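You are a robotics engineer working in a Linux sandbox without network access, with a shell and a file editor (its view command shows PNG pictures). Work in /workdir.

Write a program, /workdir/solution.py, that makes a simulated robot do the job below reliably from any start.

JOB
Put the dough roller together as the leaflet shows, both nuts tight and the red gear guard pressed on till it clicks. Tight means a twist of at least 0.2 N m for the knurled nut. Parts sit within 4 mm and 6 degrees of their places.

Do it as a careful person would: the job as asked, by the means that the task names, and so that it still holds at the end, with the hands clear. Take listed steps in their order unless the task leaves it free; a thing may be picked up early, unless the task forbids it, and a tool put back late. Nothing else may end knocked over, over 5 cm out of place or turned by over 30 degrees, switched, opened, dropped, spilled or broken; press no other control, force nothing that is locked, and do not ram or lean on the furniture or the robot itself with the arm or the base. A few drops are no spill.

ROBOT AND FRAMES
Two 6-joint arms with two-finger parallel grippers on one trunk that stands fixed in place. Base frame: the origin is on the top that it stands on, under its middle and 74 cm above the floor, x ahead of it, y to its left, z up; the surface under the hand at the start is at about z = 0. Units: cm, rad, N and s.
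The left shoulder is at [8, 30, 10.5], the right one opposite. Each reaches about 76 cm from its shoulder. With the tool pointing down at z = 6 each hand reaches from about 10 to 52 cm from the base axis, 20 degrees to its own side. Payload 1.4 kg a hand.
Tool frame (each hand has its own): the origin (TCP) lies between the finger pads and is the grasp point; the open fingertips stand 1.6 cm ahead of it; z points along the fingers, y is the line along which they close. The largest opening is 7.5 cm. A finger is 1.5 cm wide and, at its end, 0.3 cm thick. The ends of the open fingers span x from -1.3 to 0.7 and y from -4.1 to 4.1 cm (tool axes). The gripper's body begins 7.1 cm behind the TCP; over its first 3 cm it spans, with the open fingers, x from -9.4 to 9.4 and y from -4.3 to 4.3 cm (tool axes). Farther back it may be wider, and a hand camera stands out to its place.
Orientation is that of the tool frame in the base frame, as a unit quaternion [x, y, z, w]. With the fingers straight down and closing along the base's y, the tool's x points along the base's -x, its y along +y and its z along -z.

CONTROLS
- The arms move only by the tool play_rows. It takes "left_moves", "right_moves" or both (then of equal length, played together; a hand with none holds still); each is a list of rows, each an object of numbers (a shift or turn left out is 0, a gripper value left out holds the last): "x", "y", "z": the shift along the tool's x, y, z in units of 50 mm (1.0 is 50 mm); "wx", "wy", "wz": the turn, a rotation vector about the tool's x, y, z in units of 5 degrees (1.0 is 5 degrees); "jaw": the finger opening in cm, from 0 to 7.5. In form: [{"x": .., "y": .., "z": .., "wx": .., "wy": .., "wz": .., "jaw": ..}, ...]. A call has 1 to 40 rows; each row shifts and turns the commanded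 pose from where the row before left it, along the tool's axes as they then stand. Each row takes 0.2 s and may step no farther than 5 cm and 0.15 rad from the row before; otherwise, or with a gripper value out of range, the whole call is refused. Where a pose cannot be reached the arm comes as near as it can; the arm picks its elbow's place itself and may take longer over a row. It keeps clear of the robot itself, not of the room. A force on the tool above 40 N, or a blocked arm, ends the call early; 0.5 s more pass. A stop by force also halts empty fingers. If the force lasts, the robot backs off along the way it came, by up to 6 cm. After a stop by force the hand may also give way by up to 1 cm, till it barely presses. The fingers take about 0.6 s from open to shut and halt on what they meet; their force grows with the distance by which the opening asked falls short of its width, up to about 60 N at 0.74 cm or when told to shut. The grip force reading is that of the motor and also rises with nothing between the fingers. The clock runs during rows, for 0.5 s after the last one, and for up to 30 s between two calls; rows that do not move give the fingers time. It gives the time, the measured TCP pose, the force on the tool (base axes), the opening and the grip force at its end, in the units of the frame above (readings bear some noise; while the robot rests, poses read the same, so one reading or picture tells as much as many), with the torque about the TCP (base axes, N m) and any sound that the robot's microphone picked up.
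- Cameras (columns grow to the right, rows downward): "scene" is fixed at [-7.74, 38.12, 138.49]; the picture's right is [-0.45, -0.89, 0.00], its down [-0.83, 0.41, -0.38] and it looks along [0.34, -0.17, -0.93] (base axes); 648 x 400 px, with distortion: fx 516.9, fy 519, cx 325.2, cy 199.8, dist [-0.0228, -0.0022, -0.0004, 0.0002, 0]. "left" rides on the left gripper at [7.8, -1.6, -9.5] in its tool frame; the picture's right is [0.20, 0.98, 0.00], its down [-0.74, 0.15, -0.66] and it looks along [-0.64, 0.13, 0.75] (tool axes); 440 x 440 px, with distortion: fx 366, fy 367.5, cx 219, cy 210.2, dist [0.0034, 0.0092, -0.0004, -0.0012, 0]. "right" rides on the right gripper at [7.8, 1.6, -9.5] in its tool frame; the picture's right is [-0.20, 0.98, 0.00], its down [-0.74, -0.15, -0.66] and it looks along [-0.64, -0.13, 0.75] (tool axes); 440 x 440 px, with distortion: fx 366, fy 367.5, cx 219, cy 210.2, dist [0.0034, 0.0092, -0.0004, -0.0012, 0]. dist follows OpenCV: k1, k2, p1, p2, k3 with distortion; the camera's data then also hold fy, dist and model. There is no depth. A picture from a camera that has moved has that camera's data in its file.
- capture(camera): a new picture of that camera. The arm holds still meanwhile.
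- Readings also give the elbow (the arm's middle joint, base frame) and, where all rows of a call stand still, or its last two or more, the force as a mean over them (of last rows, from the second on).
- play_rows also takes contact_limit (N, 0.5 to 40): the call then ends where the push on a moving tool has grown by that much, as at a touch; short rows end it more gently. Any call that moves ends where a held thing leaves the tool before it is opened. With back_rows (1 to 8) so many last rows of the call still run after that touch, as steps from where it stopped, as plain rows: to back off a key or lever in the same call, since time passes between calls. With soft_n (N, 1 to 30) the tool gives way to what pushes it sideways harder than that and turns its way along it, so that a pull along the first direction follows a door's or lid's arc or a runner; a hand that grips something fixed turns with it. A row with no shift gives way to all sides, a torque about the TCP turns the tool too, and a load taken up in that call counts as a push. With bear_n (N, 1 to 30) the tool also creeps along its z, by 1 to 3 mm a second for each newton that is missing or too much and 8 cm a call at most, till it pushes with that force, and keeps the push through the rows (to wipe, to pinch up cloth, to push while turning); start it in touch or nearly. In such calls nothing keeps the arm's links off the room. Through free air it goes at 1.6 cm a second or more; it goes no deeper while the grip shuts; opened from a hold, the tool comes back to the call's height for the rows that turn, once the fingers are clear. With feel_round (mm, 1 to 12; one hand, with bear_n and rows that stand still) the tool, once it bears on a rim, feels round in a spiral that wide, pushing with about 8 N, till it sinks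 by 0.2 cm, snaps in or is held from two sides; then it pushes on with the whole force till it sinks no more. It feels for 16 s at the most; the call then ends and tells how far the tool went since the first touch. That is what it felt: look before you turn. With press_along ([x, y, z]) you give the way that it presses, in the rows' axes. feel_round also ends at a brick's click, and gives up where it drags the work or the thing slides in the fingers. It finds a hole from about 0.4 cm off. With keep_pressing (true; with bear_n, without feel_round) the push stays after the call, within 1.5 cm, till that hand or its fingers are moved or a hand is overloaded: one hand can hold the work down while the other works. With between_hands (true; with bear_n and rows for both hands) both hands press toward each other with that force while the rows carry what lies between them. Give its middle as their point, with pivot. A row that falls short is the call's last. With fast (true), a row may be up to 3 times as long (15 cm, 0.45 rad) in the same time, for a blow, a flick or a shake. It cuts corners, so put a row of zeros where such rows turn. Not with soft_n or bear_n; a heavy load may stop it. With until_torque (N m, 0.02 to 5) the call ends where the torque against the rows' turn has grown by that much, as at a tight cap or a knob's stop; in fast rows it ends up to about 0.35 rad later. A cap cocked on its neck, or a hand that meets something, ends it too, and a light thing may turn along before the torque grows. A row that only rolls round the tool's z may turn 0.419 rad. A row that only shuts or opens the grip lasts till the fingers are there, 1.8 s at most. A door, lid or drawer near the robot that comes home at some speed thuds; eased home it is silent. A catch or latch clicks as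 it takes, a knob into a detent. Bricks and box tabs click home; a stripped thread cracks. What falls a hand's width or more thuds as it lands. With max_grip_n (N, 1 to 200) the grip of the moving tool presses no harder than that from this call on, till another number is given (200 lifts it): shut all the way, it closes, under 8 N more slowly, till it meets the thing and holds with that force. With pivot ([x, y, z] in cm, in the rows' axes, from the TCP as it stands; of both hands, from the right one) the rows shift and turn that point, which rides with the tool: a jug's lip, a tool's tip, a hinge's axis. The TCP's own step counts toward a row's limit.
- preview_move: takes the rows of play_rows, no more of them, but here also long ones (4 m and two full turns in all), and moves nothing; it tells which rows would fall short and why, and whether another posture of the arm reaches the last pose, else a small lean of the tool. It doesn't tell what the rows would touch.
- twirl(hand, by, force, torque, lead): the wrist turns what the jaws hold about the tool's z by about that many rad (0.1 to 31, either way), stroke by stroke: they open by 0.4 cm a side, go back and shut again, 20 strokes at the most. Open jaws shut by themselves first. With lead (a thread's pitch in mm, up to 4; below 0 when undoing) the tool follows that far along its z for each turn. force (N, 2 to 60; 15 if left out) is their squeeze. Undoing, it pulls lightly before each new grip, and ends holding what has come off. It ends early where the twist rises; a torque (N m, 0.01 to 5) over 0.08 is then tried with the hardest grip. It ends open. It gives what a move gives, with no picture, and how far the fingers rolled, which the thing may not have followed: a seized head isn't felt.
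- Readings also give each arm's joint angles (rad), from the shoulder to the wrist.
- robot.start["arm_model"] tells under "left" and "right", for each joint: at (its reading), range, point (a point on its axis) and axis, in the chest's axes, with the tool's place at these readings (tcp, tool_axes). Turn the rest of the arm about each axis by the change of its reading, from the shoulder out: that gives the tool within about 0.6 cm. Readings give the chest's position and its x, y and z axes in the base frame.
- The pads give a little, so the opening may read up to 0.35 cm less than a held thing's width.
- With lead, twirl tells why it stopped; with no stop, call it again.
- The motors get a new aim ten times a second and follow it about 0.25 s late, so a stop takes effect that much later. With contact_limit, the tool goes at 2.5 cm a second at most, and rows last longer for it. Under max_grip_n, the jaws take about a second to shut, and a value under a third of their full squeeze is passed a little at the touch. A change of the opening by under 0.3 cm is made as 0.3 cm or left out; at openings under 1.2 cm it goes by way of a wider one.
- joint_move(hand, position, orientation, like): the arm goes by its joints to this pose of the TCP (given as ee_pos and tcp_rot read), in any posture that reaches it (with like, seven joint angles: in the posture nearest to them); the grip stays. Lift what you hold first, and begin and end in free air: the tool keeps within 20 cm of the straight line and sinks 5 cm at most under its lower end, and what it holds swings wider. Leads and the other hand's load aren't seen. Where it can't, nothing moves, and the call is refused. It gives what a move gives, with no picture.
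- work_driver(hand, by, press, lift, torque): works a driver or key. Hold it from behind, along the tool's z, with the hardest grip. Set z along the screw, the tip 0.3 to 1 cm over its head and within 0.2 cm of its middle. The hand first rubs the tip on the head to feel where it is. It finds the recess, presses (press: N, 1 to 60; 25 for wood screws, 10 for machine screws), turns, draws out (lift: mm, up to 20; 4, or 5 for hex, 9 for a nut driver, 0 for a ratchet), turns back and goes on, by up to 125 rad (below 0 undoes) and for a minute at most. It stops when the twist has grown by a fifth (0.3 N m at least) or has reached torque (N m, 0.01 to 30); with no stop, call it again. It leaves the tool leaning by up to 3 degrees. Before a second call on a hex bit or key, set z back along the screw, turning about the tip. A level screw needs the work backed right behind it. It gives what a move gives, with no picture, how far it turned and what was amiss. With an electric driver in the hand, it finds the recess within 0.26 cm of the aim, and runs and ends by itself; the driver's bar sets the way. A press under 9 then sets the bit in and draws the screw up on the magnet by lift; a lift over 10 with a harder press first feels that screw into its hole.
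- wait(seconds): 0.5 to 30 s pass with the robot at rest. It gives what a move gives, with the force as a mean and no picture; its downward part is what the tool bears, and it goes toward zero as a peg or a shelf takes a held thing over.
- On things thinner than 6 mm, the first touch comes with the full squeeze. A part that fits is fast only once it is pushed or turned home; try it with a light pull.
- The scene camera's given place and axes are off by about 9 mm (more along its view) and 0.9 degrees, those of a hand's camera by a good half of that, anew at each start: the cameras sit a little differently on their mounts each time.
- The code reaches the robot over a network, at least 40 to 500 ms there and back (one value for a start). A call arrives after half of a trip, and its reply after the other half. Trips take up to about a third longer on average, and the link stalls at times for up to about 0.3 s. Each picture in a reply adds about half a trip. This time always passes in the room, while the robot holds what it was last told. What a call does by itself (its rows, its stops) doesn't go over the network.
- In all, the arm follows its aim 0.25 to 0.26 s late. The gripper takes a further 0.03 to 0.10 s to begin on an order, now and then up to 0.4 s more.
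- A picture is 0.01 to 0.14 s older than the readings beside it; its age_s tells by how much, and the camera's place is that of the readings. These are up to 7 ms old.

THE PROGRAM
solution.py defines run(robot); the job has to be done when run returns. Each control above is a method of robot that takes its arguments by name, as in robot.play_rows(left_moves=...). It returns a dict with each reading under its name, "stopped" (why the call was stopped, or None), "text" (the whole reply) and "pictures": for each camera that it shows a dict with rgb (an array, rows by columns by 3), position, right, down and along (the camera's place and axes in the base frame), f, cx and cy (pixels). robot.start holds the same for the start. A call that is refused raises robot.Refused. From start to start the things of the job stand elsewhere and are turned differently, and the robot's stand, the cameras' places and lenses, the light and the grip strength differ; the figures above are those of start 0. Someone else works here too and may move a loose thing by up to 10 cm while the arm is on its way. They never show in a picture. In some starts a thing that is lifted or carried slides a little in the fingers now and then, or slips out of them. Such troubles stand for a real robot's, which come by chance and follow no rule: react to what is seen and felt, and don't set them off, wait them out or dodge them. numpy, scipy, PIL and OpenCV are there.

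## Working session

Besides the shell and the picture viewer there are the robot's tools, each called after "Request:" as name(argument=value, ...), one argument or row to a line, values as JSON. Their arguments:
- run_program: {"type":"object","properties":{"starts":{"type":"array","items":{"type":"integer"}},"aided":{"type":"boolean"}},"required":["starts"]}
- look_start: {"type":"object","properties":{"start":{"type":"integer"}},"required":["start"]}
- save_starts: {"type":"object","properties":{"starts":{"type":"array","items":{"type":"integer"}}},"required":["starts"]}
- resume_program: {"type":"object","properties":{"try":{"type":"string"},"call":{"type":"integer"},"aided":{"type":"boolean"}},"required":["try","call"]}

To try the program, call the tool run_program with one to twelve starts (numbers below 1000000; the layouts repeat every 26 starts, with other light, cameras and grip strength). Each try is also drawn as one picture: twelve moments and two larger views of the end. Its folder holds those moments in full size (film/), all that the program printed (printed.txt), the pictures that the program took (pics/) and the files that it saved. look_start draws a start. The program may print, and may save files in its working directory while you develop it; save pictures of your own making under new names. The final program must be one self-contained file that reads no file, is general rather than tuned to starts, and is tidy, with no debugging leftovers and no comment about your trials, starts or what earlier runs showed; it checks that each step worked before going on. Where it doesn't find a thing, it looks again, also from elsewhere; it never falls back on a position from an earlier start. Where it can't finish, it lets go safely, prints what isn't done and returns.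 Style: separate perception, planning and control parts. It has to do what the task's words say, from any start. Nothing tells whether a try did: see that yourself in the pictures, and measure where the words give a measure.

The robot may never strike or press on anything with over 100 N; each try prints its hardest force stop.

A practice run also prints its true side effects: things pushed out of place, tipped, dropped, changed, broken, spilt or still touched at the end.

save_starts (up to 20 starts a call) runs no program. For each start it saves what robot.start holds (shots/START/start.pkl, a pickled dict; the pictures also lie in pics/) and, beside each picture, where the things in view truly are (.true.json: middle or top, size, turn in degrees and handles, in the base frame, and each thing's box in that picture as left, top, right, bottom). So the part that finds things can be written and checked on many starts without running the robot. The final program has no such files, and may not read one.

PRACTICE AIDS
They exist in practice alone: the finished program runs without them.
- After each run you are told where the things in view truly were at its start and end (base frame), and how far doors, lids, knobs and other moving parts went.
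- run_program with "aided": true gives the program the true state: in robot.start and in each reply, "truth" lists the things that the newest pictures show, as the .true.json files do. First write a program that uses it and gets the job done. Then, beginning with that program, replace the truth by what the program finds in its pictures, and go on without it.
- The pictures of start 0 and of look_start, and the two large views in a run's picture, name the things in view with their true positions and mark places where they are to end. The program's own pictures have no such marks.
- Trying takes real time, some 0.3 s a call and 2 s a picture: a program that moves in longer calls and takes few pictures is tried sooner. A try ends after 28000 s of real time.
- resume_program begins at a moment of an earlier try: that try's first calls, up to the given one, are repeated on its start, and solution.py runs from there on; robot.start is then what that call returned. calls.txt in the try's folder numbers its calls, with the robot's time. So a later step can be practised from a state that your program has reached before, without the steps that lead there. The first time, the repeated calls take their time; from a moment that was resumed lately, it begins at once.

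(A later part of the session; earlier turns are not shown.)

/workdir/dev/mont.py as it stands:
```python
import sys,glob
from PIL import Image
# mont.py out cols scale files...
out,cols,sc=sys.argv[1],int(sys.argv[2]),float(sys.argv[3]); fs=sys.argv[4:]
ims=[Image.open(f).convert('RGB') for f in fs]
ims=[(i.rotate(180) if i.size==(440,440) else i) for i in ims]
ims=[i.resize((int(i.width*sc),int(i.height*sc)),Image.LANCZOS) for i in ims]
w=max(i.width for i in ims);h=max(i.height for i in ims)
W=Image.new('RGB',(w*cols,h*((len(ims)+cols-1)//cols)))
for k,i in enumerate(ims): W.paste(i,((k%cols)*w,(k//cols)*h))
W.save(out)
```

Request:
run_program(
  starts=[0,2,3,9],
)

```text
start 0: the program ran to its end; ended at 1324 s after 642 calls; force stops 7, the hardest at 49 N; side effects: none; picture: runs/026_start0/film.png
truly, at the start (base frame, cm): roller frame middle [27.2, 17.2, 6.9], turned 6.0 degrees; short bearing middle [44.7, 8.1, 1.2], turned 172.0 degrees; tall bearing middle [12.9, -16.4, 2.1], turned 131.0 degrees; bearing cap middle [31.6, -13.8, 0.6], turned 146.0 degrees; short bearing middle [36.9, -27.8, 1.2], turned 112.0 degrees; tall bearing middle [38.7, -19.5, 2.1], turned 130.0 degrees; bearing cap middle [28.9, -0.5, 0.6], turned 78.0 degrees; plain roll middle [44.7, 39.1, 4.6], turned -78.0 degrees; handwheel roll middle [53.0, 43.2, 4.6], turned -78.0 degrees; feed plate middle [60.1, -13.0, 0.9], turned -74.0 degrees; feed plate middle [56.2, 12.6, 0.9], turned 168.0 degrees; knurled nut middle [17.9, 0.3, 0.9], turned -168.0 degrees; knurled nut middle [24.3, 39.5, 0.9], turned -46.0 degrees; gear guard middle [20.7, 52.4, 6.0], turned -96.0 degrees; roll rest middle [49.0, 41.1, 2.4], turned -78.0 degrees; plate rest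 middle [48.4, -10.3, 0.6], turned -85.0 degrees
truly, at the end (base frame, cm): roller frame middle [30.3, 50.2, 7.2], turned 123.0 degrees; tall bearing middle [27.0, 54.9, 9.4], turned -57.0 degrees; bearing cap middle [27.0, 54.9, 12.2], turned -57.0 degrees; bearing cap middle [34.8, 43.0, 12.0], turned 123.0 degrees; plain roll middle [30.4, 49.8, 6.4], turned 123.0 degrees; handwheel roll middle [31.6, 47.9, 10.6], turned 124.0 degrees; feed plate middle [60.1, -13.0, 0.9], turned -74.0 degrees; feed plate middle [56.4, 33.3, 0.9], turned 138.0 degrees; knurled nut middle [29.1, 56.3, 14.2], turned 35.0 degrees; knurled nut middle [36.9, 44.4, 13.5], turned -58.0 degrees; gear guard middle [17.4, 56.8, 6.0], turned -56.0 degrees; roll rest middle [34.5, 68.7, 2.4], turned -111.0 degrees
CRASH

start 2: the program ran to its end; ended at 2850 s after 1130 calls; force stops 0; side effects: none; picture: runs/026_start2/film.png
truly, at the start (base frame, cm): roller frame middle [26.8, 9.1, 6.9], turned 94.0 degrees; short bearing middle [10.8, -16.8, 1.2], turned 168.0 degrees; tall bearing middle [12.5, -8.3, 2.1], turned 11.0 degrees; bearing cap middle [30.5, -12.8, 0.6], turned 98.0 degrees; short bearing middle [58.2, -5.7, 1.2], turned -170.0 degrees; tall bearing middle [20.4, -26.3, 2.1], turned 69.0 degrees; bearing cap middle [41.7, -20.7, 0.6], turned 36.0 degrees; plain roll middle [33.7, 39.2, 4.6], turned -96.0 degrees; handwheel roll middle [42.9, 40.4, 4.6], turned -96.0 degrees; feed plate middle [51.3, -19.7, 1.5], turned 7.0 degrees; feed plate middle [49.9, 11.8, 0.9], turned -117.0 degrees; knurled nut middle [24.4, 46.3, 0.9], turned 149.0 degrees; gear guard middle [55.3, 28.5, 6.0], turned 31.0 degrees; roll rest middle [38.4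, 39.7, 2.4], turned -96.0 degrees; plate rest middle [44.6, -10.0, 0.6], turned -90.0 degrees; rolling pin middle [66.6, -43.0, 2.8], turned 0.0 degrees
truly, at the end (base frame, cm): roller frame middle [27.0, 5.2, 6.9], turned 90.0 degrees; tall bearing middle [27.1, 11.1, 9.0], turned 90.0 degrees; bearing cap middle [27.0, 11.1, 11.8], turned 90.0 degrees; short bearing middle [27.0, 11.1, 5.7], turned -90.0 degrees; bearing cap middle [27.0, -3.0, 11.8], turned 90.0 degrees; plain roll middle [27.0, 4.9, 6.1], turned 90.0 degrees; handwheel roll middle [27.2, 2.6, 10.3], turned 90.0 degrees; feed plate middle [56.2, -13.6, 1.6], turned -25.0 degrees; feed plate middle [49.9, 11.8, 0.9], turned -117.0 degrees; knurled nut middle [29.5, 11.1, 13.2], turned 67.0 degrees; knurled nut middle [33.8, 1.3, 2.3], turned -29.0 degrees; gear guard middle [55.3, 28.5, 6.0], turned 31.0 degrees; roll rest middle [38.2, 39.7, 2.4], turned -96.0 degrees

start 3: the program ran to its end; ended at 1038 s after 382 calls; force stops 0; side effects: none; picture: runs/026_start3/film.png
truly, at the start (base frame, cm): roller frame middle [29.1, 38.1, 6.9], turned -89.0 degrees; short bearing middle [10.3, 45.5, 1.2], turned -170.0 degrees; tall bearing middle [5.6, 15.6, 2.1], turned -82.0 degrees; bearing cap middle [26.9, 1.5, 0.6], turned 131.0 degrees; short bearing middle [11.3, 21.7, 1.2], turned -155.0 degrees; tall bearing middle [11.0, -2.8, 2.1], turned 135.0 degrees; bearing cap middle [35.3, -9.5, 0.6], turned 52.0 degrees; plain roll middle [34.9, 63.7, 4.6], turned -82.0 degrees; handwheel roll middle [43.5, 67.1, 4.6], turned -82.0 degrees; feed plate middle [50.2, 9.4, 2.0], turned 31.0 degrees; feed plate middle [48.0, 29.5, 0.9], turned 64.0 degrees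; knurled nut middle [22.0, 69.6, 0.9], turned -155.0 degrees; knurled nut middle [12.0, 55.5, 0.9], turned -93.0 degrees; gear guard middle [27.4, 68.1, 6.0], turned -171.0 degrees; rolling pin middle [61.6, -23.0, 2.8], turned 0.0 degrees; plate rest middle [44.8, 7.1, 0.6], turned -82.0 degrees
truly, at the end (base frame, cm): roller frame middle [29.1, 38.1, 6.9], turned -89.0 degrees; short bearing middle [29.0, 46.4, 5.7], turned 91.0 degrees; tall bearing middle [5.6, 15.6, 2.1], turned -82.0 degrees; bearing cap middle [26.9, 1.5, 0.6], turned 131.0 degrees; short bearing middle [11.3, 21.7, 1.2], turned -155.0 degrees; tall bearing middle [11.0, -2.8, 2.1], turned 135.0 degrees; bearing cap middle [35.3, -9.5, 0.6], turned 52.0 degrees; plain roll middle [34.9, 63.7, 4.6], turned -82.0 degrees; handwheel roll middle [43.5, 67.1, 4.6], turned -82.0 degrees; feed plate middle [50.2, 9.4, 2.0], turned 31.0 degrees; feed plate middle [48.0, 29.5, 0.9], turned 64.0 degrees; gear guard middle [27.4, 68.1, 6.0], turned -171.0 degrees; roll rest middle [39.3, 65.4, 2.4], turned -82.0 degrees

start 9: the program ran to its end; ended at 2448 s after 940 calls; force stops 1, the hardest at 40 N; side effects: none; picture: runs/026_start9/film.png
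truly, at the start (base frame, cm): roller frame middle [22.8, -18.9, 6.9], turned 95.0 degrees; short bearing middle [21.8, -38.7, 1.2], turned 112.0 degrees; tall bearing middle [39.4, -19.9, 2.1], turned 152.0 degrees; bearing cap middle [27.8, -38.2, 0.6], turned 2.0 degrees; short bearing middle [10.5, -43.2, 1.2], turned -66.0 degrees; tall bearing middle [17.8, -50.8, 2.1], turned -8.0 degrees; bearing cap middle [42.7, -54.8, 0.6], turned -165.0 degrees; plain roll middle [34.5, 11.3, 4.6], turned -68.0 degrees; handwheel roll middle [42.0, 16.8, 4.6], turned -68.0 degrees; feed plate middle [41.2, -43.3, 1.8], turned 66.0 degrees; feed plate middle [54.2, -29.9, 0.9], turned 179.0 degrees; knurled nut middle [27.2, -1.3, 0.9], turned 87.0 degrees; knurled nut middle [45.5, -18.5, 0.9], turned -77.0 degrees; gear guard middle [13.3, 14.1, 6.0], turned -102.0 degrees; roll rest middle [38.3, 14.0, 2.4], turned -68.0 degrees; plate rest middle [50.1, -43.3, 0.6], turned -113.0 degrees
truly, at the end (base frame, cm): roller frame middle [24.7, -8.1, 8.1], turned 113.0 degrees; short bearing middle [28.0, -15.6, 6.0], turned 113.0 degrees; tall bearing middle [22.6, -3.0, 10.8], turned 113.0 degrees; bearing cap middle [22.7, -3.2, 13.6], turned -67.0 degrees; tall bearing middle [28.2, -15.9, 9.3], turned 113.0 degrees; bearing cap middle [28.3, -16.2, 12.0], turned -67.0 degrees; plain roll middle [24.9, -8.3, 7.3], turned 113.0 degrees; handwheel roll middle [26.0, -10.8, 11.2], turned 113.0 degrees; feed plate middle [41.2, -43.2, 1.8], turned 66.0 degrees; feed plate middle [54.2, -29.9, 0.9], turned 179.0 degrees; knurled nut middle [23.0, -14.3, 2.9], turned 139.0 degrees; gear guard middle [33.4, -28.4, 6.0], turned 88.0 degrees; plate rest middle [50.1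, -43.3, 0.6], turned -113.0 degrees
```

```bash
cd /workdir && cat > dev/lg.sh <<'EOF'
#!/bin/sh
# lg.sh run_dir [width]: brief log
grep -a "^==\|Setback\|DROP\|END\|Not done\|assembled\|Traceback\|Error\|  #[0-9]* - " /workdir/runs/$1/log.txt | sed 's/ grip .*//' | cut -c1-${2:-150}
EOF
chmod +x dev/lg.sh; dev/lg.sh 026_start0; tail -30 runs/026_start0/log.txt | cut -c1-200
```

```text
== #14 t41 carry short bearing left cost 2.8 final from [ 44.5   7.7  -0.1 172.3   1.6] to [  32.6   17.8    4.5 -174.3    0. ]
Setback: the fingers do not get round the short bearing
== #23 t62 carry short bearing left cost 2.8 final from [44.5  7.6 -0.1 -7.8  1.5] to [32.6 17.8  4.5  5.7  0. ]
== #54 t128 carry short bearing right cost 5.2 final from [ 37.1 -28.1  -0.2 -67.8   0.5] to [18.7 16.4  4.5  6.   0. ]
== #84 t190 carry plain roll left cost 2.9 final from [ 44.   41.    4.6 -77.4   0.9] to [25.8 17.3  6.1  6.4 15. ]
== #108 t226 carry tall bearing left cost 4.5 final from [ 12.9 -16.9   0.5 -48.7   1.4] to [32.9 18.1  6.9  6.4  0. ]
Setback: the fingers do not get round the tall bearing
== #117 t251 carry tall bearing left cost 4.5 final from [ 13.  -16.8   0.6 131.8   1.3] to [  32.9   18.1    6.9 -173.6    0. ]
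== #139 t294 carry tall bearing right cost 4.1 final from [ 39.  -19.6  -0.3 -49.3   0.6] to [18.8 16.5  6.9  6.4  0. ]
== #180 t367 carry handwheel roll left cost 2.8 final from [ 52.9  42.9   4.6 -77.8  15.1] to [25.8 17.3 10.3  6.4  0. ]
== #202 t403 carry cap left cost 2.8 final from [29.3 -0.3 -0.2 78.3  2.9] to [18.8 16.5 11.2  6.4  0. ]
== #228 t452 carry cap left cost 3.3 final from [ 31.7 -13.6   0.1 146.7   0.5] to [  32.9   18.1   11.2 -173.5    0. ]
== #249 t485 carry nut left cost 2.8 final from [  23.9   39.9   -0.1 -167.     0.3] to [19.  14.  12.4 86.6  0. ]
== #269 t517 tighten left 43
== #349 t744 carry nut left cost 2.8 final from [ 17.5   0.    0.1 135.4   0.5] to [ 33.1  15.6  12.4 106.8   0. ]
Setback: the nut does not sit in its place
== #384 t821 carry nut left cost 3.7 final from [33.1 15.5 12.9 26.8  0.3] to [ 33.1  15.6  12.4 -93.2   0. ]
Setback: the nut does not come up
Setback: the left arm was stopped: stopped in row 23 (left hand): the force on the tool passed its limit at 49 N (the readings are from after the stop
  #399 - frame [25.7 17.3  0.   6.8  0. ]
  #399 - nut [31.3  7.2 13.4 36.7  6.3]
== #406 hunt nut
== #411 t881 carry nut right cost 4.6 final from [  31.3    6.3   12.9 -119.5    0.8] to [  31.3    7.1   12.4 -119.5    0. ]
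Setback: the right arm does not reach
Setback: the right arm was stopped: stopped in row 7 (right hand): the arm was blocked; the commanded pose is now the measured one
  #442 - nut [  31.3    7.1   13.1 -119.6    4.2]
Setback: the nut is not where it was
== #452 hunt nut
== #457 t978 carry nut left cost 4.6 final from [ 31.5   6.2  12.9 100.6   0.5] to [31.4  7.1 12.4 80.5  0. ]
Setback: the nut does not come up
Setback: the left arm was stopped: stopped in row 8 (left hand): the force on the tool passed its limit at 45 N (the readings are from after the stop)
  #473 - frame [ 25.5  11.9   0.  -19.5   0. ]
  #473 - nut [43.1  7.1 12.7 75.8 10.4]
== #480 hunt nut
== #485 t1038 carry nut left cost 5.9 final from [ 42.9   7.8  12.5 -99.4   0.2] to [ 43.    7.9  12.4 -99.4   0. ]
Setback: the left arm fell short
Setback: the left arm was stopped: stopped in row 11 (left hand): the arm was blocked (hand on something outside); the commanded pose is now the measu
  #504 - frame [35.9 10.3  0.   0.6  0. ]
  #504 - plate [ 56.2  12.4  -0.  168.4   0. ]
  #504 - nut [  46.3   20.6   13.  -103.3   31.5]
== #511 hunt nut
== #516 t1098 carry nut left cost 6.2 final from [ 46.3  19.9  12.8 176.5   0.6] to [ 46.1  20.4  12.4 176.5   0. ]
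  #544 - nut [46.2 20.  13.  33.3  0. ]
Setback: the nut is not to be seen on the frame
  #547 - frame [38.9 18.2  0.  33.3  0. ]
== #554 hunt nut
== #559 t1170 carry nut left cost 6.3 final from [ 50.1  20.   12.5 136.1   1. ] to [ 49.7  20.5  12.4 176.1   0. ]
Setback: the left arm does not reach
Setback: the left arm was stopped: stopped in row 3 (left hand): the force on the tool passed its limit at 42 N (the readings are from after the stop)
  #584 - frame [42.7 18.6  0.  35.3  0. ]
  #584 - plate [ 60.1  16.5  -0.  131.6   0. ]
  #584 - roll rest [ 49.1  40.9   0.  103.8   0. ]
  #584 - nut [  42.5   36.2   12.9 -116.4   19.8]
== #591 hunt nut
== #596 t1240 carry nut left cost 6.0 final from [ 41.6  35.8  12.6 -52.2   0.7] to [ 41.5  36.   12.4 -52.2   0. ]
Setback: the left arm fell short
Setback: the left arm was stopped: stopped in row 5 (left hand): the force on the tool passed its limit at 45 N (the readings are from after the stop)
  #615 - frame [38.7 29.   0.  87.8  0. ]
  #615 - roll rest [42.2 49.2  0.  84.5  0. ]
  #615 - nut [  33.2   42.4   13.  -123.8   14.5]
== #622 hunt nut
== #627 t1296 carry nut left cost 7.2 final from [  33.7   42.1   12.2 -146.4    1.2] to [ 33.   42.2  12.4 153.6   0. ]
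Setback: the nut does not come up
Setback: the left arm was stopped: stopped in row 24 (left hand): the force on the tool passed its limit at 42 N (the readings are from after the stop
  #642 - frame [ 33.6  34.7   0.  113.6   0. ]
  #642 - roll rest [40.1 54.5  0.  74.9  0. ]
  #642 - nut [ 29.4  56.4  12.4 145.4  10.5]
Traceback (most recent call last):
AttributeError: 'NoneType' object has no attribute 'middle'
END calls 642 pics 208 t 1323.9 cpu 151 {'add': 18, 'take_stock': 21, 'parking': 3, 'find_path': 26, '__init__': 5, 'about_to_be_shut_in': 9, 'best_ho
  #642 - frame [ 33.6  34.7   0.  113.6   0. ]
  #642 - roll rest [40.1 54.5  0.  74.9  0. ]
  #642 - nut [ 29.4  56.4  12.4 145.4  10.5]
  #642 + nut [41.4 44.8 -0.  -5.   0. ]
Traceback (most recent call last):
  File "solution.py", line 2577, in run
    job.run(); save(job)
    ~~~~~~~^^
  File "solution.py", line 2465, in run
    self.attempt(self.advance)
    ~~~~~~~~~~~~^^^^^^^^^^^^^^
  File "solution.py", line 2454, in attempt
    doing()
    ~~~~~^^
  File "solution.py", line 2502, in new
    out=old(self,*a,**k)
  File "solution.py", line 2432, in advance
    if hop := self.next_hop(steps[0].kind):
              ~~~~~~~~~~~~~^^^^^^^^^^^^^^^
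  File "solution.py", line 2383, in next_hop
    thing = about_to_be_shut_in(world)
  File "solution.py", line 2511, in new
    try: return old(*a,**k)
                ~~~^^^^^^^^
  File "solution.py", line 1794, in about_to_be_shut_in
    if np.linalg.norm(thing.middle - world.frame.middle) < 30 and world.due_before(thing.kind):
                                     ^^^^^^^^^^^^^^^^^^
AttributeError: 'NoneType' object has no attribute 'middle'

END calls 642 pics 208 t 1323.9 cpu 151 {'add': 18, 'take_stock': 21, 'parking': 3, 'find_path': 26, '__init__': 5, 'about_to_be_shut_in': 9, 'best_hop': 7, 'viewpoint': 1, 'look': 6, 'solve': 6, 'fra
```

View /workdir/runs/026_start0/film.png

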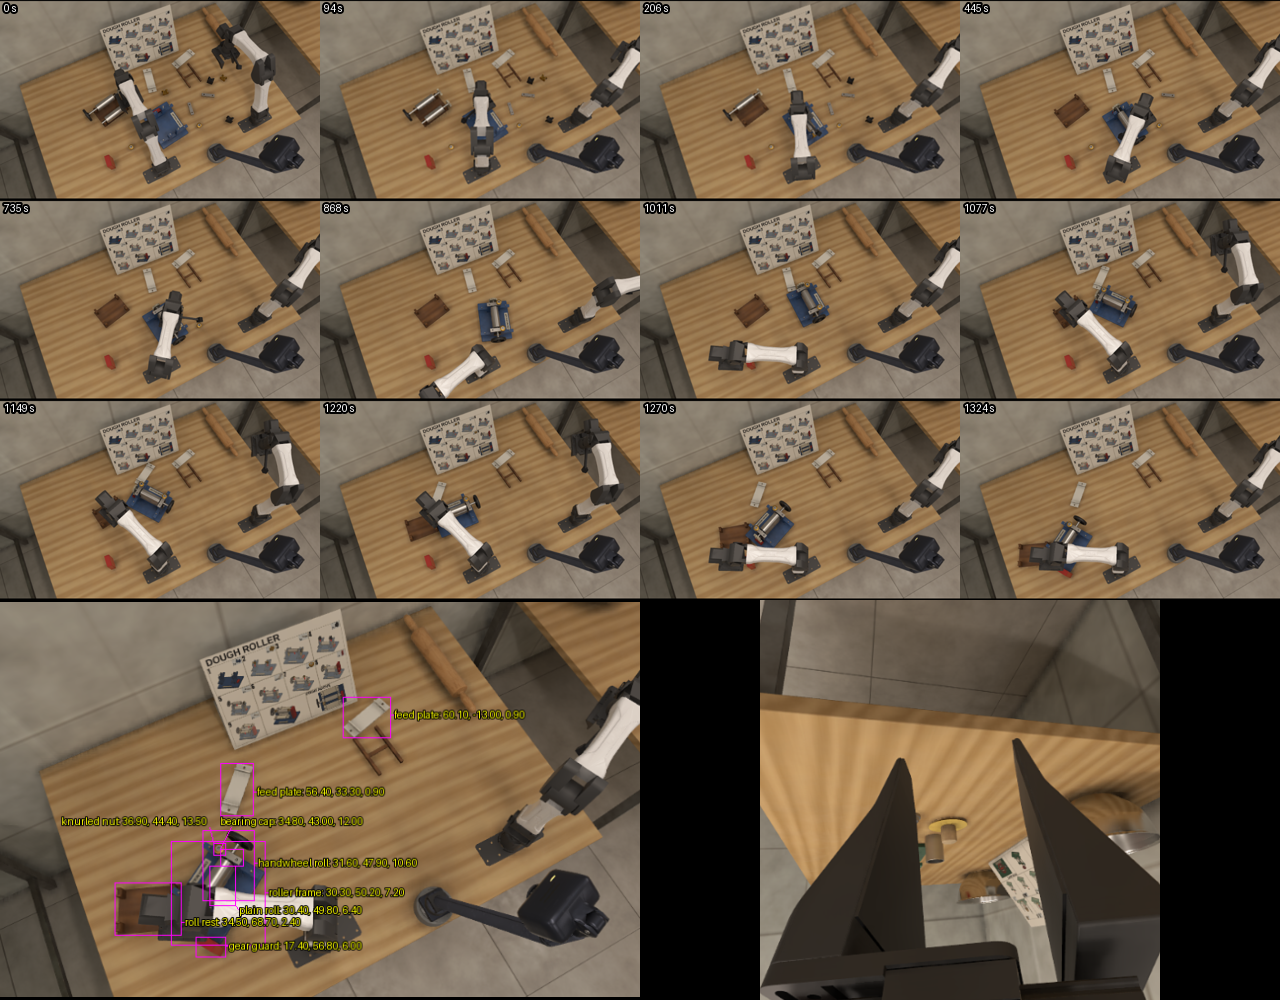

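```bash
cd /workdir && for s in 2 3 9; do echo "--- $s"; dev/lg.sh 026_start$s 130 | head -48; done
```

```text
--- 2
== #14 t45 carry short bearing left cost 6.5 final from [ 10.8 -17.6   0.6 167.7   2. ] to [ 27.3   0.7   4.5 -86.    0. ]
== #46 t112 carry short bearing right cost 11.5 stop from [58.5 -6.2 -0.3 10.2  0.8] to [32.  -8.  -0.  97.1  0. ]
Setback: the fingers do not get round the short bearing
== #55 t135 carry short bearing right cost 11.5 stop from [  58.3   -6.    -0.3 -169.3    0.4] to [ 32.   -8.   -0.  -82.9   0. ]
  #70 - short bearing [ 31.8  -8.   -0.1 -82.7   0.6]
== #73 t174 carry short bearing left cost 2.8 final from [ 32.3  -8.   -0.1 -83.6   0.9] to [ 26.5  14.9   4.5 -85.3   0. ]
== #95 t215 carry plain roll left cost 2.9 final from [ 33.2  41.1   4.2 -95.8   0.3] to [27.1  7.9  6.1 94.7 15. ]
== #121 t258 carry tall bearing left cost 2.7 final from [  12.7   -8.8    0.2 -168.5    0.9] to [ 26.5  14.9   6.9 -85.3   0. ]
== #145 t303 carry tall bearing right cost 3.2 final from [  20.4  -26.8   -0.1 -110.4    1.3] to [ 27.6   0.8   6.9 -85.3   0. ]
== #170 t350 carry handwheel roll left cost 2.6 final from [ 42.3  39.4   4.5 -96.4   0.6] to [27.   7.8 10.3 94.4 15. ]
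== #191 t392 carry cap left cost 3.2 final from [ 30.6 -12.9   0.1 -82.3   0.2] to [ 26.5  14.9  11.2 -85.6   0. ]
== #213 t430 carry cap right cost 3.2 final from [  41.6  -21.    -0.2 -143.7    2.2] to [ 27.5   0.7  11.2 -85.6   0. ]
  #232 - plate [ 51.5 -20.1  -0.    9.2   0. ]
== #235 t472 carry nut left cost 2.8 final from [ 24.2  46.4  -0.2 166.    0.2] to [ 28.9  15.1  12.4 114.5   0. ]
== #259 t511 tighten left 41
== #331 t727 carry nut left cost 3.0 final from [ 19.7  39.9  -0.1 110.5   0.5] to [ 30.1   0.9  12.4 134.5   0. ]
Setback: the nut does not sit in its place
== #368 t817 carry nut left cost 4.3 final from [30.   0.7 12.9 14.6  0.5] to [30.1  0.9 12.4 14.6  0. ]
Setback: the nut does not sit in its place
== #395 t860 carry nut right cost 3.5 final from [  30.2    1.1   12.8 -105.4    0.1] to [  30.1    0.9   12.4 -165.4    0. ]
  #418 - nut [29.9 -3.2 13.  90.5  0.7]
Setback: the nut is not to be seen on the frame
  #421 - frame [27.   7.8  0.  94.6  0. ]
== #428 hunt nut
Setback: no nut is to be found
== #462 hunt nut
Setback: no nut is to be found
== #497 hunt nut
Setback: no nut is to be found
== #532 hunt nut
Setback: no nut is to be found
== #567 hunt nut
Setback: no nut is to be found
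== #602 hunt nut
Setback: no nut is to be found
== #637 hunt nut
Setback: no nut is to be found
== #672 hunt nut
Setback: no nut is to be found
== #705 hunt nut
Setback: no nut is to be found
== #742 hunt nut
Setback: no nut is to be found
== #777 hunt nut
Setback: no nut is to be found
== #812 hunt nut
Setback: no nut is to be found
== #846 hunt nut
--- 3
== #14 t37 carry short bearing left cost 2.8 final from [10.6 46.1  0.2 11.1  2.4] to [ 29.2  46.4   4.5 -87.5   0. ]
  #35 - short bearing [11.6 21.7 -0.  20.   0. ]
Setback: the short bearing is not where it was
== #45 hunt short bearing
  #50 - short bearing [10.9 23.2 -0.  25.   0. ]
Setback: the short bearing is not where it was
== #60 hunt short bearing
  #65 - short bearing [10.9 23.2 -0.  25.   0. ]
Setback: the short bearing is not where it was
== #75 hunt short bearing
  #80 - short bearing [10.8 23.2 -0.  25.   0. ]
Setback: the short bearing is not where it was
== #90 hunt short bearing
  #95 - short bearing [10.8 23.2 -0.  25.   0. ]
Setback: the short bearing is not where it was
== #105 hunt short bearing
  #110 - short bearing [10.9 23.2 -0.  25.   0. ]
Setback: the short bearing is not where it was
== #120 hunt short bearing
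  #125 - short bearing [10.9 23.3 -0.  25.   0. ]
Setback: the short bearing is not where it was
== #135 hunt short bearing
  #140 - short bearing [10.9 23.2 -0.  25.   0. ]
Setback: the short bearing is not where it was
== #150 hunt short bearing
  #155 - short bearing [10.9 23.1 -0.  25.   0. ]
Setback: the short bearing is not where it was
== #165 hunt short bearing
  #170 - short bearing [10.9 23.1 -0.  25.   0. ]
Setback: the short bearing is not where it was
== #180 hunt short bearing
  #185 - short bearing [10.8 23.2 -0.  25.   0. ]
Setback: the short bearing is not where it was
== #195 hunt short bearing
  #200 - short bearing [11.  23.2 -0.  25.   0. ]
Setback: the short bearing is not where it was
== #210 hunt short bearing
  #215 - short bearing [10.8 23.1 -0.  25.   0. ]
Setback: the short bearing is not where it was
== #225 hunt short bearing
  #230 - short bearing [10.8 23.1 -0.  25.   0. ]
Setback: the short bearing is not where it was
== #240 hunt short bearing
  #245 - short bearing [10.9 23.1 -0.  25.   0. ]
Setback: the short bearing is not where it was
== #255 hunt short bearing
  #260 - short bearing [10.8 23.1 -0.  25.   0. ]
Setback: the short bearing is not where it was
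--- 9
== #14 t44 carry short bearing right cost 2.8 final from [ 22.4 -38.7  -0.  -67.6   1.2] to [ 22.7 -12.9   4.5 -85.3   0. ]
Setback: the short bearing is not under the hand
  #23 - short bearing [ 22.4 -38.7  -0.  -67.6   1.2]
Setback: the short bearing is not where it was
== #28 t77 carry short bearing right cost 6.6 final from [ 10.7 -43.3  -0.2 114.    0.5] to [ 22.7 -12.9   4.5 -85.3   0. ]
== #50 t139 carry short bearing right cost 7.7 stop from [ 18.8 -33.5  -0.1 113.3   0.3] to [ 34.  -38.   -0.  135.7   0. ]
  #65 - short bearing [ 33.9 -38.    0.1 135.8   0.4]
== #69 t178 carry short bearing right cost 2.8 final from [ 34.2 -37.8  -0.2 -44.3   1.1] to [ 24.  -27.1   4.5 -84.1   0. ]
== #91 t226 carry plain roll right cost 3.9 final from [ 34.1  12.6   5.2 -66.6  15. ] to [ 23.3 -20.    6.1  95.7  15. ]
Setback: the plain roll does not go in
  #149 - plain roll [  25.9  -53.9    2.2 -140.2    1.2]
== #151 t389 carry plain roll right cost 2.9 final from [ 30.  -16.8   4.  -74.3   0.2] to [ 23.3 -20.    6.1  95.7  15. ]
Setback: the plain roll is not under the hand
  #160 - plain roll [ 30.  -16.8   4.  -74.3   0.2]
Setback: the plain roll is not where it was
  #167 - plain roll [ 30.2 -19.    4.6 100.5   0. ]
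Setback: the plain roll is not where it was
== #179 t469 carry plain roll right cost 2.9 final from [  26.5  -53.4    2.3 -141.4    0.9] to [ 23.3 -20.    6.1  95.7  15. ]
Setback: the plain roll does not go in
== #240 t630 carry plain roll right cost 3.9 final from [ 42.2  -6.1   2.3 -18.7   1. ] to [ 23.3 -20.    6.1  95.6  15. ]
== #267 t678 carry tall bearing right cost 2.8 final from [ 39.8 -19.5   0.  152.6   0.7] to [ 22.6 -13.    6.9  95.7   0. ]
== #288 t722 carry tall bearing right cost 2.8 final from [ 18.1 -51.    0.1 172.8   1.3] to [ 24.  -27.1   6.9 -84.3   0. ]
== #309 t767 carry handwheel roll right cost 4.5 final from [ 42.4  16.1   5.2 -67.8  44.8] to [ 23.3 -20.1  10.3  95.8  15. ]
== #331 t823 carry cap right cost 3.0 final from [ 43.1 -55.    0.3  15.    0.1] to [ 24.  -27.1  11.2  96.    0. ]
== #355 t870 carry cap right cost 5.2 final from [ 27.9 -37.9   0.1   3.2   0.2] to [ 22.5 -13.   11.2 -84.    0. ]
== #380 t930 carry nut right cost 2.8 final from [ 27.4  -1.2   0.3 164.5   0.4] to [  25.   -12.7   12.4 -143.9    0. ]
Setback: the nut does not sit in its place
== #411 t999 carry nut right cost 3.9 final from [ 45.6 -18.2   0.   79.8   0.8] to [ 25.  -12.8  12.4  96.    0. ]
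Setback: the nut does not go in
== #466 t1161 carry nut left cost 3.6 final from [23.6 -2.  -0.3 31.3  0.2] to [ 24.7 -12.7  12.4 136.3   0. ]
Setback: the nut does not go in
== #519 t1310 carry nut left cost 4.3 final from [24.  -2.1 -0.2 10.3  0.2] to [ 24.7 -12.7  12.4  -3.7   0. ]
Setback: the nut does not go in
== #567 t1458 carry nut right cost 4.6 final from [  24.9  -12.6   13.1 -164.     0.3] to [ 26.3 -26.8  12.4 156.2   0. ]
Setback: the nut does not come up
Setback: the right arm was stopped: stopped in row 11 (right hand): the force on the tool passed its limit at 40 N (the readings a
  #582 - frame [ 23.  -20.    0.   96.2   0. ]
  #582 - nut [ 31.8  -4.   15.2 173.2  14.6]
  #582 - nut [23.9 -2.3  0.  18.3  0.4]
== #589 hunt nut
== #600 t1531 carry nut right cost 6.1 final from [32.4 -4.2 15.  93.5  0.2] to [ 32.7 -18.3  12.4 -46.5   0. ]
  #609 DROP nut [ 24.9  -9.4  17.4 154.3  34.7] in frame [ 2.2  4.7 17.4 60.8 34.7]
Setback: the nut slipped out of the fingers
  #612 - frame [ 29.7 -11.3   0.   93.5   0. ]
  #612 - nut [ 24.9  -9.4   0.4 154.3  34.7]
== #619 hunt nut
  #630 - nut [ 27.3  -2.   12.8 109.    0. ]
Setback: the nut is not where it was
```

```bash
cd /workdir && awk '/== #249/,/== #384/' runs/026_start0/log.txt | cut -c1-190 | grep -v "max_grip_n': 200" | head -130
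```

```text
== #249 t485 carry nut left cost 2.8 final from [  23.9   39.9   -0.1 -167.     0.3] to [19.  14.  12.4 86.6  0. ] grip [  0.2   0.    2.1 179.3   0.  -15.7] 2.7
  #251 thing nut True 0.77/335 [  23.8   40.2   -0.  -167.     0.5]
  #256 held True 0.81/254 [  0.24   0.     2.01 179.3    0.   -15.83]
  #258 held True 0.81/255 [  0.3    0.01   1.9  179.17   0.01 -16.21]
     off z14.2 [-0.22  0.69  1.25] 0.6deg frame 0.72/195 F [-0.3  0.2 -0.7]
  #260 held True 0.79/254 [  0.3    0.01   1.9  179.17   0.01 -16.21]
     off z14.2 [ 0.15 -0.25  0.06] 1.0deg frame 0.77/163 F [ 1.  -0.2  0.8]
  #261 tap 
  #262 held True 0.80/254 [  0.3    0.01   1.9  179.17   0.01 -16.21]
     off z13.0 [ 0.12 -0.2   0.17] 0.9deg frame 0.67/39 F [-0.6 -1.   3.3]
  #267 frame l 0.72/170 [25.8 17.   0.2  6.6  0.6]
  #267 thing nut True 0.73/332 [19.  13.8 13.1  6.6  0.6]
     off_seat [ 0.  -0.   0.6  0.   0.1]
  #269 frame l 0.73/255 [25.9 17.   0.2  6.3  1.3]
  #269 thing nut True 0.77/335 [19.2 13.8 13.1  6.3  1.1]
     off_seat [-0.2 -0.1  0.4  0.   0.3]
SAVED 269 t517 cpu 80
== #269 t517 tighten left 43
  #272 frame l 0.67/280 [25.7 17.4  0.1  6.8  0.5]
  #272 thing nut True 0.72/332 [19.  14.1 13.   6.8  0.3]
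     off_seat [ 0.   0.1  0.5 -0.   0.6]
  #273 l {'max_grip_n': 40}  [18.75, 12.57, 15.56] F [0.4, 0.6, 2.2] M [0.01, 0.06, 0.0] o 2.61 
  #274 l {'until_torque': 0.33}  [18.12, 12.37, 15.31] F [-2.0, 0.0, 2.5] M [-0.21, -0.2, 0.05] o 2.57 
  #275 l {'until_torque': 0.33}  [18.15, 12.36, 15.36] F [0.0, 0.2, 1.6] M [-0.34, -0.03, 0.04] o 2.57 
  #280 frame l 0.68/282 [25.6 17.4  0.1  6.9  0.4]
  #280 thing nut True 0.75/335 [18.9 14.1 13.   6.9  0.3]
     off_seat [ 0.   0.1  0.5 -0.   0.5]
  #281 l {'max_grip_n': 40}  [18.68, 12.48, 15.39] F [1.5, -0.8, -0.6] M [0.06, 0.1, -0.02] o 2.61 
  #282 l {'until_torque': 0.33}  [18.16, 12.42, 15.15] F [0.2, 1.8, 0.9] M [-0.06, -0.05, 0.05] o 2.61 
  #283 l {'until_torque': 0.33}  [18.25, 12.42, 15.24] F [-0.7, -0.8, 0.2] M [-0.17, -0.13, 0.04] o 2.61 
  #288 frame l 0.68/282 [25.6 17.4  0.1  6.8  0.6]
  #288 thing nut True 0.72/335 [18.9 14.1 12.9  6.8  0.5]
     off_seat [ 0.   0.1  0.4 -0.   0.7]
  #289 l {'max_grip_n': 40}  [18.67, 12.46, 15.29] F [-0.5, -1.0, 0.3] M [-0.03, -0.01, 0.0] o 2.57 
  #290 l {'until_torque': 0.33}  [18.15, 12.37, 15.04] F [1.5, 1.1, 0.5] M [-0.34, -0.06, 0.01] o 2.57 
  #291 l {'until_torque': 0.33}  [18.25, 12.26, 15.13] F [0.6, -0.4, 0.0] M [-0.05, -0.05, 0.09] o 2.57 
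  #296 frame l 0.69/275 [25.6 17.4  0.1  6.9  0.5]
  #296 thing nut True 0.72/335 [18.9 14.1 12.8  6.9  0.6]
     off_seat [ 0.   0.1  0.3 -0.   0.8]
  #297 l {'max_grip_n': 40}  [18.59, 12.37, 15.39] F [1.5, 0.3, 1.1] M [-0.12, 0.16, -0.04] o 2.61 
  #298 l {'until_torque': 0.33}  [18.2, 12.32, 15.12] F [2.3, -1.2, 4.3] M [0.15, 0.18, 0.03] o 2.61 
  #299 l {'until_torque': 0.33}  [18.22, 12.31, 15.17] F [1.8, -1.2, 2.1] M [-0.23, 0.09, 0.05] o 2.61 
  #304 frame l 0.69/281 [25.6 17.4  0.1  6.9  0.4]
  #304 thing nut True 0.71/335 [18.9 14.1 12.8  6.9  0.5]
     off_seat [ 0.   0.1  0.3 -0.   0.7]
  #305 l {'max_grip_n': 40}  [18.65, 12.45, 15.21] F [0.3, -0.4, 0.2] M [-0.06, -0.12, 0.0] o 2.57 
  #306 l {'until_torque': 0.33}  [18.23, 12.35, 14.98] F [-0.5, -0.4, -0.3] M [-0.04, 0.0, 0.06] o 2.57 
  #307 l {'until_torque': 0.33}  [18.29, 12.4, 15.05] F [-1.2, 1.8, 0.4] M [-0.15, -0.18, 0.05] o 2.57 
  #312 frame l 0.69/278 [25.6 17.5  0.1  7.1  0.4]
  #312 thing nut True 0.73/335 [19.  14.2 12.7  7.1  0.5]
     off_seat [ 0.   0.1  0.2 -0.   0.7]
  #313 l {'max_grip_n': 40}  [18.62, 12.38, 15.16] F [-0.1, -0.7, -0.2] M [-0.06, -0.01, 0.0] o 2.57 
  #314 l {'until_torque': 0.33}  [18.28, 12.42, 14.95] F [0.4, -1.3, 0.3] M [-0.25, -0.19, 0.07] o 2.57 
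  #315 l {'until_torque': 0.33}  [18.35, 12.39, 15.0] F [0.7, -0.5, -0.2] M [-0.06, -0.08, 0.05] o 2.57 
  #320 frame l 0.70/269 [25.6 17.4  0.1  6.8  0.5]
  #320 thing nut True 0.72/332 [18.9 14.1 12.6  6.8  0.4]
     off_seat [0.  0.1 0.1 0.  0.7]
  #321 l {'max_grip_n': 40}  [18.62, 12.4, 15.16] F [0.6, 1.3, 1.1] M [0.1, 0.2, -0.06] o 2.61 
  #322 l {'until_torque': 0.33}  [18.23, 12.38, 14.9] F [-0.6, 0.1, 0.0] M [-0.41, -0.12, 0.05] o 2.61 
  #323 l {'until_torque': 0.33}  [18.29, 12.39, 15.0] F [-1.0, 0.5, 0.1] M [-0.24, -0.11, 0.07] o 2.61 
  #328 frame l 0.70/284 [25.6 17.5  0.1  7.   0.5]
  #328 thing nut True 0.72/332 [19.  14.2 12.6  7.   0.5]
     off_seat [0.  0.1 0.  0.  0.7]
  #329 l {'max_grip_n': 40}  [18.67, 12.48, 15.07] F [-1.0, -0.2, 0.1] M [-0.15, -0.18, 0.05] o 2.57 
  #330 l {'until_torque': 0.33}  [18.22, 12.4, 14.79] F [0.7, -0.5, 1.0] M [-0.32, 0.02, 0.05] o 2.57 
  #331 l {'until_torque': 0.33}  [18.26, 12.34, 14.86] F [0.7, -1.0, 2.0] M [-0.22, 0.12, 0.08] o 2.57 
  #336 frame l 0.69/270 [25.6 17.4  0.1  6.8  0.4]
  #336 thing nut True 0.72/332 [18.9 14.1 12.5  6.8  0.3]
     off_seat [ 0.   0.1 -0.   0.   0.6]
  #337 l {'max_grip_n': 40}  [18.66, 12.47, 14.94] F [1.3, -0.1, 1.6] M [0.1, 0.06, -0.03] o 2.61 
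  #338 l {'until_torque': 0.33} STOP:row 20 (left hand): the torque grew by the amount asked [18.45, 12.36, 14.47] F [1.3, 0.3, -0.1] M [-0.09, 0.16, -0.09] o 2.54 
  #342 frame l 0.71/267 [25.6 17.4  0.1  6.9  0.4]
  #342 thing nut True 0.70/335 [18.9 14.1 12.4  6.9  0.5]
     off_seat [ 0.   0.1 -0.1 -0.   0.6]
  #343 l {'max_grip_n': 40}  [18.61, 12.39, 14.94] F [1.2, -0.5, 0.8] M [0.01, 0.08, 0.02] o 2.61 
  #344 l {'until_torque': 0.33} STOP:row 6 (left hand): the torque grew by the amount asked [18.82, 12.71, 14.82] F [1.7, -0.1, 0.9] M [-0.03, -0.06, -0.07] o 2.54 
SAVED 346 t735 cpu 83
  #349 recognise nut True 0.75/335 [17.5  0.   0.1 15.4  0.5]
== #349 t744 carry nut left cost 2.8 final from [ 17.5   0.    0.1 135.4   0.5] to [ 33.1  15.6  12.4 106.8   0. ] grip [  0.2   0.    2.1 179.3   0.  -15.7] 2.7
  #351 thing nut True 0.76/332 [ 18.1   0.    0.2 135.4   1.1]
  #356 held True 0.81/262 [  0.59   0.02   2.12 179.29   0.01 -15.39]
  #358 held True 0.82/262 [  0.59   0.02   2.12 179.29   0.01 -15.39]
     off z14.2 [-0.39 -0.27  1.32] 0.7deg frame 0.74/193 F [-3.8  1.7 -3.5]
  #360 held True 0.80/262 [  0.59   0.02   2.12 179.29   0.01 -15.39]
     off z14.2 [0.04 0.17 0.12] 0.3deg frame 0.77/152 F [0.3 0.4 0.2]
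  #361 tap 
  #362 held True 0.80/262 [  0.59   0.02   2.12 179.29   0.01 -15.39]
     off z13.0 [0.15 0.   0.76] 1.3deg frame 0.69/121 F [1.4 0.  6.8]
  #363 tap 
  #364 held True 0.80/262 [  0.59   0.02   2.12 179.29   0.01 -15.39]
     off z13.0 [0.05 0.06 0.75] 1.2deg frame 0.74/97 F [-0.9 -0.2  4.8]
  #365 tap 0.6
  #366 held True 0.80/262 [  0.59   0.02   2.12 179.29   0.01 -15.39]
     off z13.0 [-0.05 -0.02  0.71] 1.7deg frame 0.70/116 F [-0.7  0.5  3.9]
  #367 tap 
  #368 held True 0.80/262 [  0.59   0.02   2.12 179.29   0.01 -15.39]
     off z13.0 [-0.05  0.07  0.75] 1.3deg frame 0.74/163 F [ 0.2 -0.6  6.1]
  #369 tap 
  #370 held True 0.79/262 [  0.59   0.02   2.12 179.29   0.01 -15.39]
     off z13.0 [ 0.06 -0.23  0.02] 0.4deg frame 0.77/148 F [ 2.5 -0.9  4. ]
  #375 frame l 0.71/213 [25.7 17.2  0.1  6.9  0.3]
  #375 thing nut True 0.75/335 [33.  15.5 13.   6.9  0.1]
     off_seat [-0.  -0.1  0.5  0.   0.2]
  #377 frame l 0.69/327 [25.9 17.2  0.1  7.1  0.4]
  #377 thing nut True 0.79/332 [33.2 15.5 13.   7.1  0.6]
     off_seat [-0.1 -0.2  0.5  0.   0.6]
  #379 frame l 0.70/149 [25.7 17.3  0.   6.8  0. ]
  #379 thing nut True 0.80/335 [33.3 15.6 12.9  6.8  0.4]
     off_seat [ 0.2 -0.   0.5 -0.   0.4]
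Setback: the nut does not sit in its place
  #379 free_hands
SAVED 381 t812 cpu 90
  #384 thing nut True 0.77/329 [33.1 15.5 12.9  6.8  0.3]
== #384 t821 carry nut left cost 3.7 final from [33.1 15.5 12.9 26.8  0.3] to [ 33.1  15.6  12.4 -93.2   0. ] grip [ -0.4   0.    2.  179.3   0.   15.7] 2.7
```

```bash
cd /workdir && awk '/== #14 /,/== #60/' runs/026_start3/log.txt | cut -c1-170 | grep -v "max_grip_n': 200\|held True" | head -60; ls runs/026_start3/ov | head -30 | tr '\n' ' '
```

```text
== #14 t37 carry short bearing left cost 2.8 final from [10.6 46.1  0.2 11.1  2.4] to [ 29.2  46.4   4.5 -87.5   0. ] grip [   0.    -0.2    1.9 -122.   122.    10.7] 2.4
  #16 thing short bearing True 0.68/473 [10.7 46.1  0.2 11.1  2.8]
     off z11.6 [-0.17 -0.25  1.34] 0.4deg frame 0.70/304 F [-1.7 -3.3 -2.2]
     off z11.6 [-0.12  0.02 -0.06] 0.2deg frame 0.72/266 F [0.4 1.  0.7]
  #26 tap 
     off z4.5 [0.14 0.08 6.61] 0.4deg frame 0.72/248 F [1.5 1.3 6.8]
  #28 tap 
     off z4.5 [-0.11  0.19  5.63] 0.3deg frame 0.72/270 F [ 0.9 -0.2 -0.2]
     off z4.5 [-0.03  0.38 -0.2 ] 0.7deg frame 0.62/315 F [0.7 1.  4.2]
  #34 frame l 0.64/338 [ 29.6  39.4   0.  -87.9   0.3]
  #34 thing short bearing True 0.58/214 [ 29.6  46.5   4.4 -87.3   0.8]
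     off_seat [-0.04  0.28 -0.18  0.28  0.52  0.6 ]
SAVED 34 t70 cpu 22
  #35 - short bearing [11.6 21.7 -0.  20.   0. ]
Setback: the short bearing is not where it was
  #35 free_hands
SAVED 37 t79 cpu 25
== #45 hunt short bearing
  #49 + short bearing [10.9 23.2 -0.  25.   0. ]
  #50 - short bearing [10.9 23.2 -0.  25.   0. ]
Setback: the short bearing is not where it was
  #50 free_hands
SAVED 52 t122 cpu 32
== #60 hunt short bearing
10.jpg 12.jpg 14.jpg 16.jpg 21.jpg 23.jpg 25.jpg 27.jpg 29.jpg 31.jpg 34.jpg 8.jpg 
```

```bash
cd /workdir && awk '/== #91 /,/== #179/' runs/026_start9/log.txt | cut -c1-170 | grep -v "max_grip_n': 200" | head -110
```

```text
== #91 t226 carry plain roll right cost 3.9 final from [ 34.1  12.6   5.2 -66.6  15. ] to [ 23.3 -20.    6.1  95.7  15. ] grip [  0.2   0.    0.7 179.3   0.  -15.7] 4.0
  #93 thing plain roll True 0.79/195 [ 34.3  12.5   5.2 -66.7  15. ]
  #98 held True 0.67/196 [   0.05    0.01    0.68 -179.32   -0.14   15.52]
  #101 held True 0.64/196 [   0.05    0.01    0.68 -179.32   -0.14   15.52]
     off z12.4 [0.06 0.41 0.35] 1.1deg frame 0.77/286 F [ 1.2  0.4 -1.1]
  #103 held True 0.62/196 [   0.05    0.01    0.68 -179.32   -0.14   15.52]
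     off z12.4 [ 0.08 -0.02  0.06] 0.4deg frame 0.74/284 F [ 1.5 -1.4 -1.9]
  #104 held True 0.61/196 [   0.05    0.01    0.68 -179.32   -0.14   15.52]
     off z9.1 [ 0.08 -0.01  3.35] 0.4deg frame 0.75/284 F [ 1.5 -1.4 -1.9]
  #106 held True 0.70/184 [   0.05    0.01    0.68 -179.32   -0.14   15.52]
     off z9.1 [ 0.07 -0.07 -0.04] 0.4deg frame 0.65/337 F [ 0.4  0.7 -3.6]
  #107 tap 
  #108 held True 0.72/201 [  -0.18   -0.      0.88 -179.76   -0.29    9.  ]
     off z6.1 [-0.26 -0.21  2.25] 3.9deg frame 0.67/328 F [-1.1  0.3  2.5]
  #109 r {'contact_limit': 8} STOP:row 4 (right hand): touch [22.93, -20.85, 8.3] F [0.7, 0.0, -1.9] M [-0.2, 0.09, 0.09] o 3.95 
  #110 r {'contact_limit': 8} STOP:row 3 (right hand): touch [22.88, -20.88, 8.2] F [0.2, -1.0, -1.1] M [-0.15, 0.05, 0.06] o 3.95 
  #111 held True 0.73/187 [  -0.19   -0.      0.89 -179.95   -0.17    3.12]
     off z6.1 [-0.45  0.02  1.92] 7.4deg frame 0.68/321 F [ 0.2 -1.  -1.1]
  #112 tap 
  #113 held True 0.72/197 [  -0.2    -0.01    0.92 -179.9    -0.11   -5.16]
     off z6.1 [-0.2  -0.06  1.98] 6.2deg frame 0.71/286 F [-1.3 -1.   9.5]
  #114 tap 0.6
  #115 held True 0.77/168 [  -0.2    -0.01    0.91 -179.94    0.14   -3.4 ]
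     off z6.1 [0.03 0.35 0.88] 4.9deg frame 0.71/274 F [-5.4  2.5  0.7]
  #116 r {'contact_limit': 8} STOP:row 3 (right hand): touch [22.46, -20.41, 7.1] F [0.9, 0.9, 1.7] M [0.05, -0.05, 0.01] o 3.95 
  #117 r {'contact_limit': 8} STOP:row 3 (right hand): touch [22.38, -20.5, 7.11] F [1.0, -0.3, -1.9] M [0.03, 0.07, 0.04] o 3.95 
  #118 held True 0.77/173 [  -0.2    -0.01    0.91 -179.94    0.14   -3.4 ]
     off z6.1 [-0.08  0.38  0.83] 4.6deg frame 0.72/267 F [ 1.  -0.3 -1.9]
  #119 tap 
  #120 held True 0.70/195 [  -0.2    -0.01    0.92 -179.91    0.17   -4.81]
     off z6.1 [0.12 0.48 1.21] 0.6deg frame 0.76/255 F [-7.7  0.7  9.7]
  #121 tap 
  #122 held True 0.66/209 [  -0.22   -0.01    0.93 -179.88    0.62   -5.27]
     off z6.1 [0.12 0.56 1.29] 1.2deg frame 0.78/255 F [-11.2   4.4  13.4]
  #123 tap 0.6
  #124 held True 0.62/207 [  -0.22   -0.01    0.95 -179.76    0.96   -8.51]
     off z6.1 [-0.02  0.43  0.97] 3.4deg frame 0.76/246 F [-14.5   3.5  10.2]
  #125 tap 
  #126 held True 0.63/206 [  -0.22   -0.01    0.95 -179.76    0.96   -8.51]
     off z6.1 [-0.05  0.44  0.96] 3.6deg frame 0.76/244 F [-11.9   0.4   9.8]
  #127 tap 
  #128 held True 0.62/206 [  -0.22   -0.01    0.95 -179.76    0.96   -8.51]
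     off z6.1 [-0.26  0.49  0.96] 2.7deg frame 0.72/233 F [-11.7  -0.9  10.3]
  #129 tap 0.6
  #130 held True 0.61/196 [  -0.25   -0.02    0.94 -179.74    2.23   -7.85]
     off z6.1 [-0.19  0.38  0.82] 5.0deg frame 0.70/260 F [-15.   -2.4  11.3]
  #131 tap 
  #132 held True 0.62/198 [  -0.25   -0.02    0.94 -179.74    2.23   -7.85]
     off z6.1 [-0.22  0.38  0.84] 5.3deg frame 0.63/242 F [-13.   -1.9  11.8]
  #133 tap 
  #134 held True 0.63/191 [  -0.23   -0.02    0.93 -179.78    2.47   -6.01]
     off z6.1 [-0.1   0.39  0.85] 5.5deg frame 0.73/279 F [-13.1  -4.2  11.5]
  #135 tap 0.6
  #136 held True 0.61/171 [  -0.24   -0.02    0.93 -179.82    2.55   -3.95]
     off z6.1 [-0.31  0.18  0.8 ] 6.0deg frame 0.54/257 F [-11.4  -4.4  13.6]
Setback: the plain roll does not go in
  #138 free_hands
  #141 held True 0.37/153 [   0.78    0.03    0.86 -179.51    2.6     9.14]
  #143 r {'contact_limit': 6} STOP:row 5 (right hand): touch [26.25, -52.85, 3.3] F [-0.5, 0.7, -1.2] M [0.06, -0.04, -0.02] o 3.95 
  #144 r {'contact_limit': 6} STOP:row 5 (right hand): touch [26.21, -52.82, 2.83] F [0.7, -0.5, 0.7] M [0.02, 0.0, 0.0] o 3.95 
  #145 r {'contact_limit': 6} STOP:row 5 (right hand): touch [26.24, -52.8, 2.83] F [0.3, -0.5, -1.3] M [0.08, -0.04, 0.01] o 3.95 
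SAVED 148 t380 cpu 63
  #149 - plain roll [  25.9  -53.9    2.2 -140.2    1.2]
  #149 + plain roll [ 30.2 -19.    4.6 100.5   0. ]
  #151 recognise plain roll True 0.46/154 [ 30.  -16.8   4.  -74.3   0.2]
== #151 t389 carry plain roll right cost 2.9 final from [ 30.  -16.8   4.  -74.3   0.2] to [ 23.3 -20.    6.1  95.7  15. ] grip [ -0.2   0.    0.7   0.  170.    0. ] 4.0
  #153 thing plain roll False 0.25/280 [ 30.  -16.8   4.  -74.3   0.2]
Setback: the plain roll is not under the hand
  #153 free_hands
SAVED 155 t406 cpu 67
  #158 recognise plain roll False 0.30/171 [ 30.  -16.8   4.  -74.3   0.2]
  #160 recognise plain roll False 0.34/221 [ 30.  -16.8   4.  -74.3   0.2]
  #160 - plain roll [ 30.  -16.8   4.  -74.3   0.2]
Setback: the plain roll is not where it was
  #160 free_hands
SAVED 162 t424 cpu 70
  #163 + plain roll [ 30.2 -19.    4.6 100.5   0. ]
  #165 recognise plain roll False - [ 30.2 -19.    4.6 100.5   0. ]
  #167 recognise plain roll False 0.45/178 [ 30.2 -19.    4.6 100.5   0. ]
  #167 - plain roll [ 30.2 -19.    4.6 100.5   0. ]
Setback: the plain roll is not where it was
  #167 free_hands
SAVED 169 t446 cpu 73
  #174 + plain roll [  25.5  -53.     4.6 -143.2    0. ]
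  #177 recognise tall bearing True 0.73/514 [ 17.9 -51.    0.2  -7.    0.8]
  #177 recognise plain roll False 0.39/266 [  25.5  -53.     4.6 -143.2    0. ]
  #179 recognise plain roll True 0.45/371 [  26.5  -53.4    2.3 -141.4    0.9]
== #179 t469 carry plain roll right cost 2.9 final from [  26.5  -53.4    2.3 -141.4    0.9] to [ 23.3 -20.    6.1  95.7  15. ] grip [ -0.2   0.    0.7   0.  170.    0. ]
```

```bash
cd /workdir && python dev/mont.py /tmp/m.png 2 0.75 runs/026_start9/ov/106.jpg runs/026_start9/ov/108.jpg runs/026_start9/ov/122.jpg runs/026_start9/ov/136.jpg
```

```text
(no output)
```

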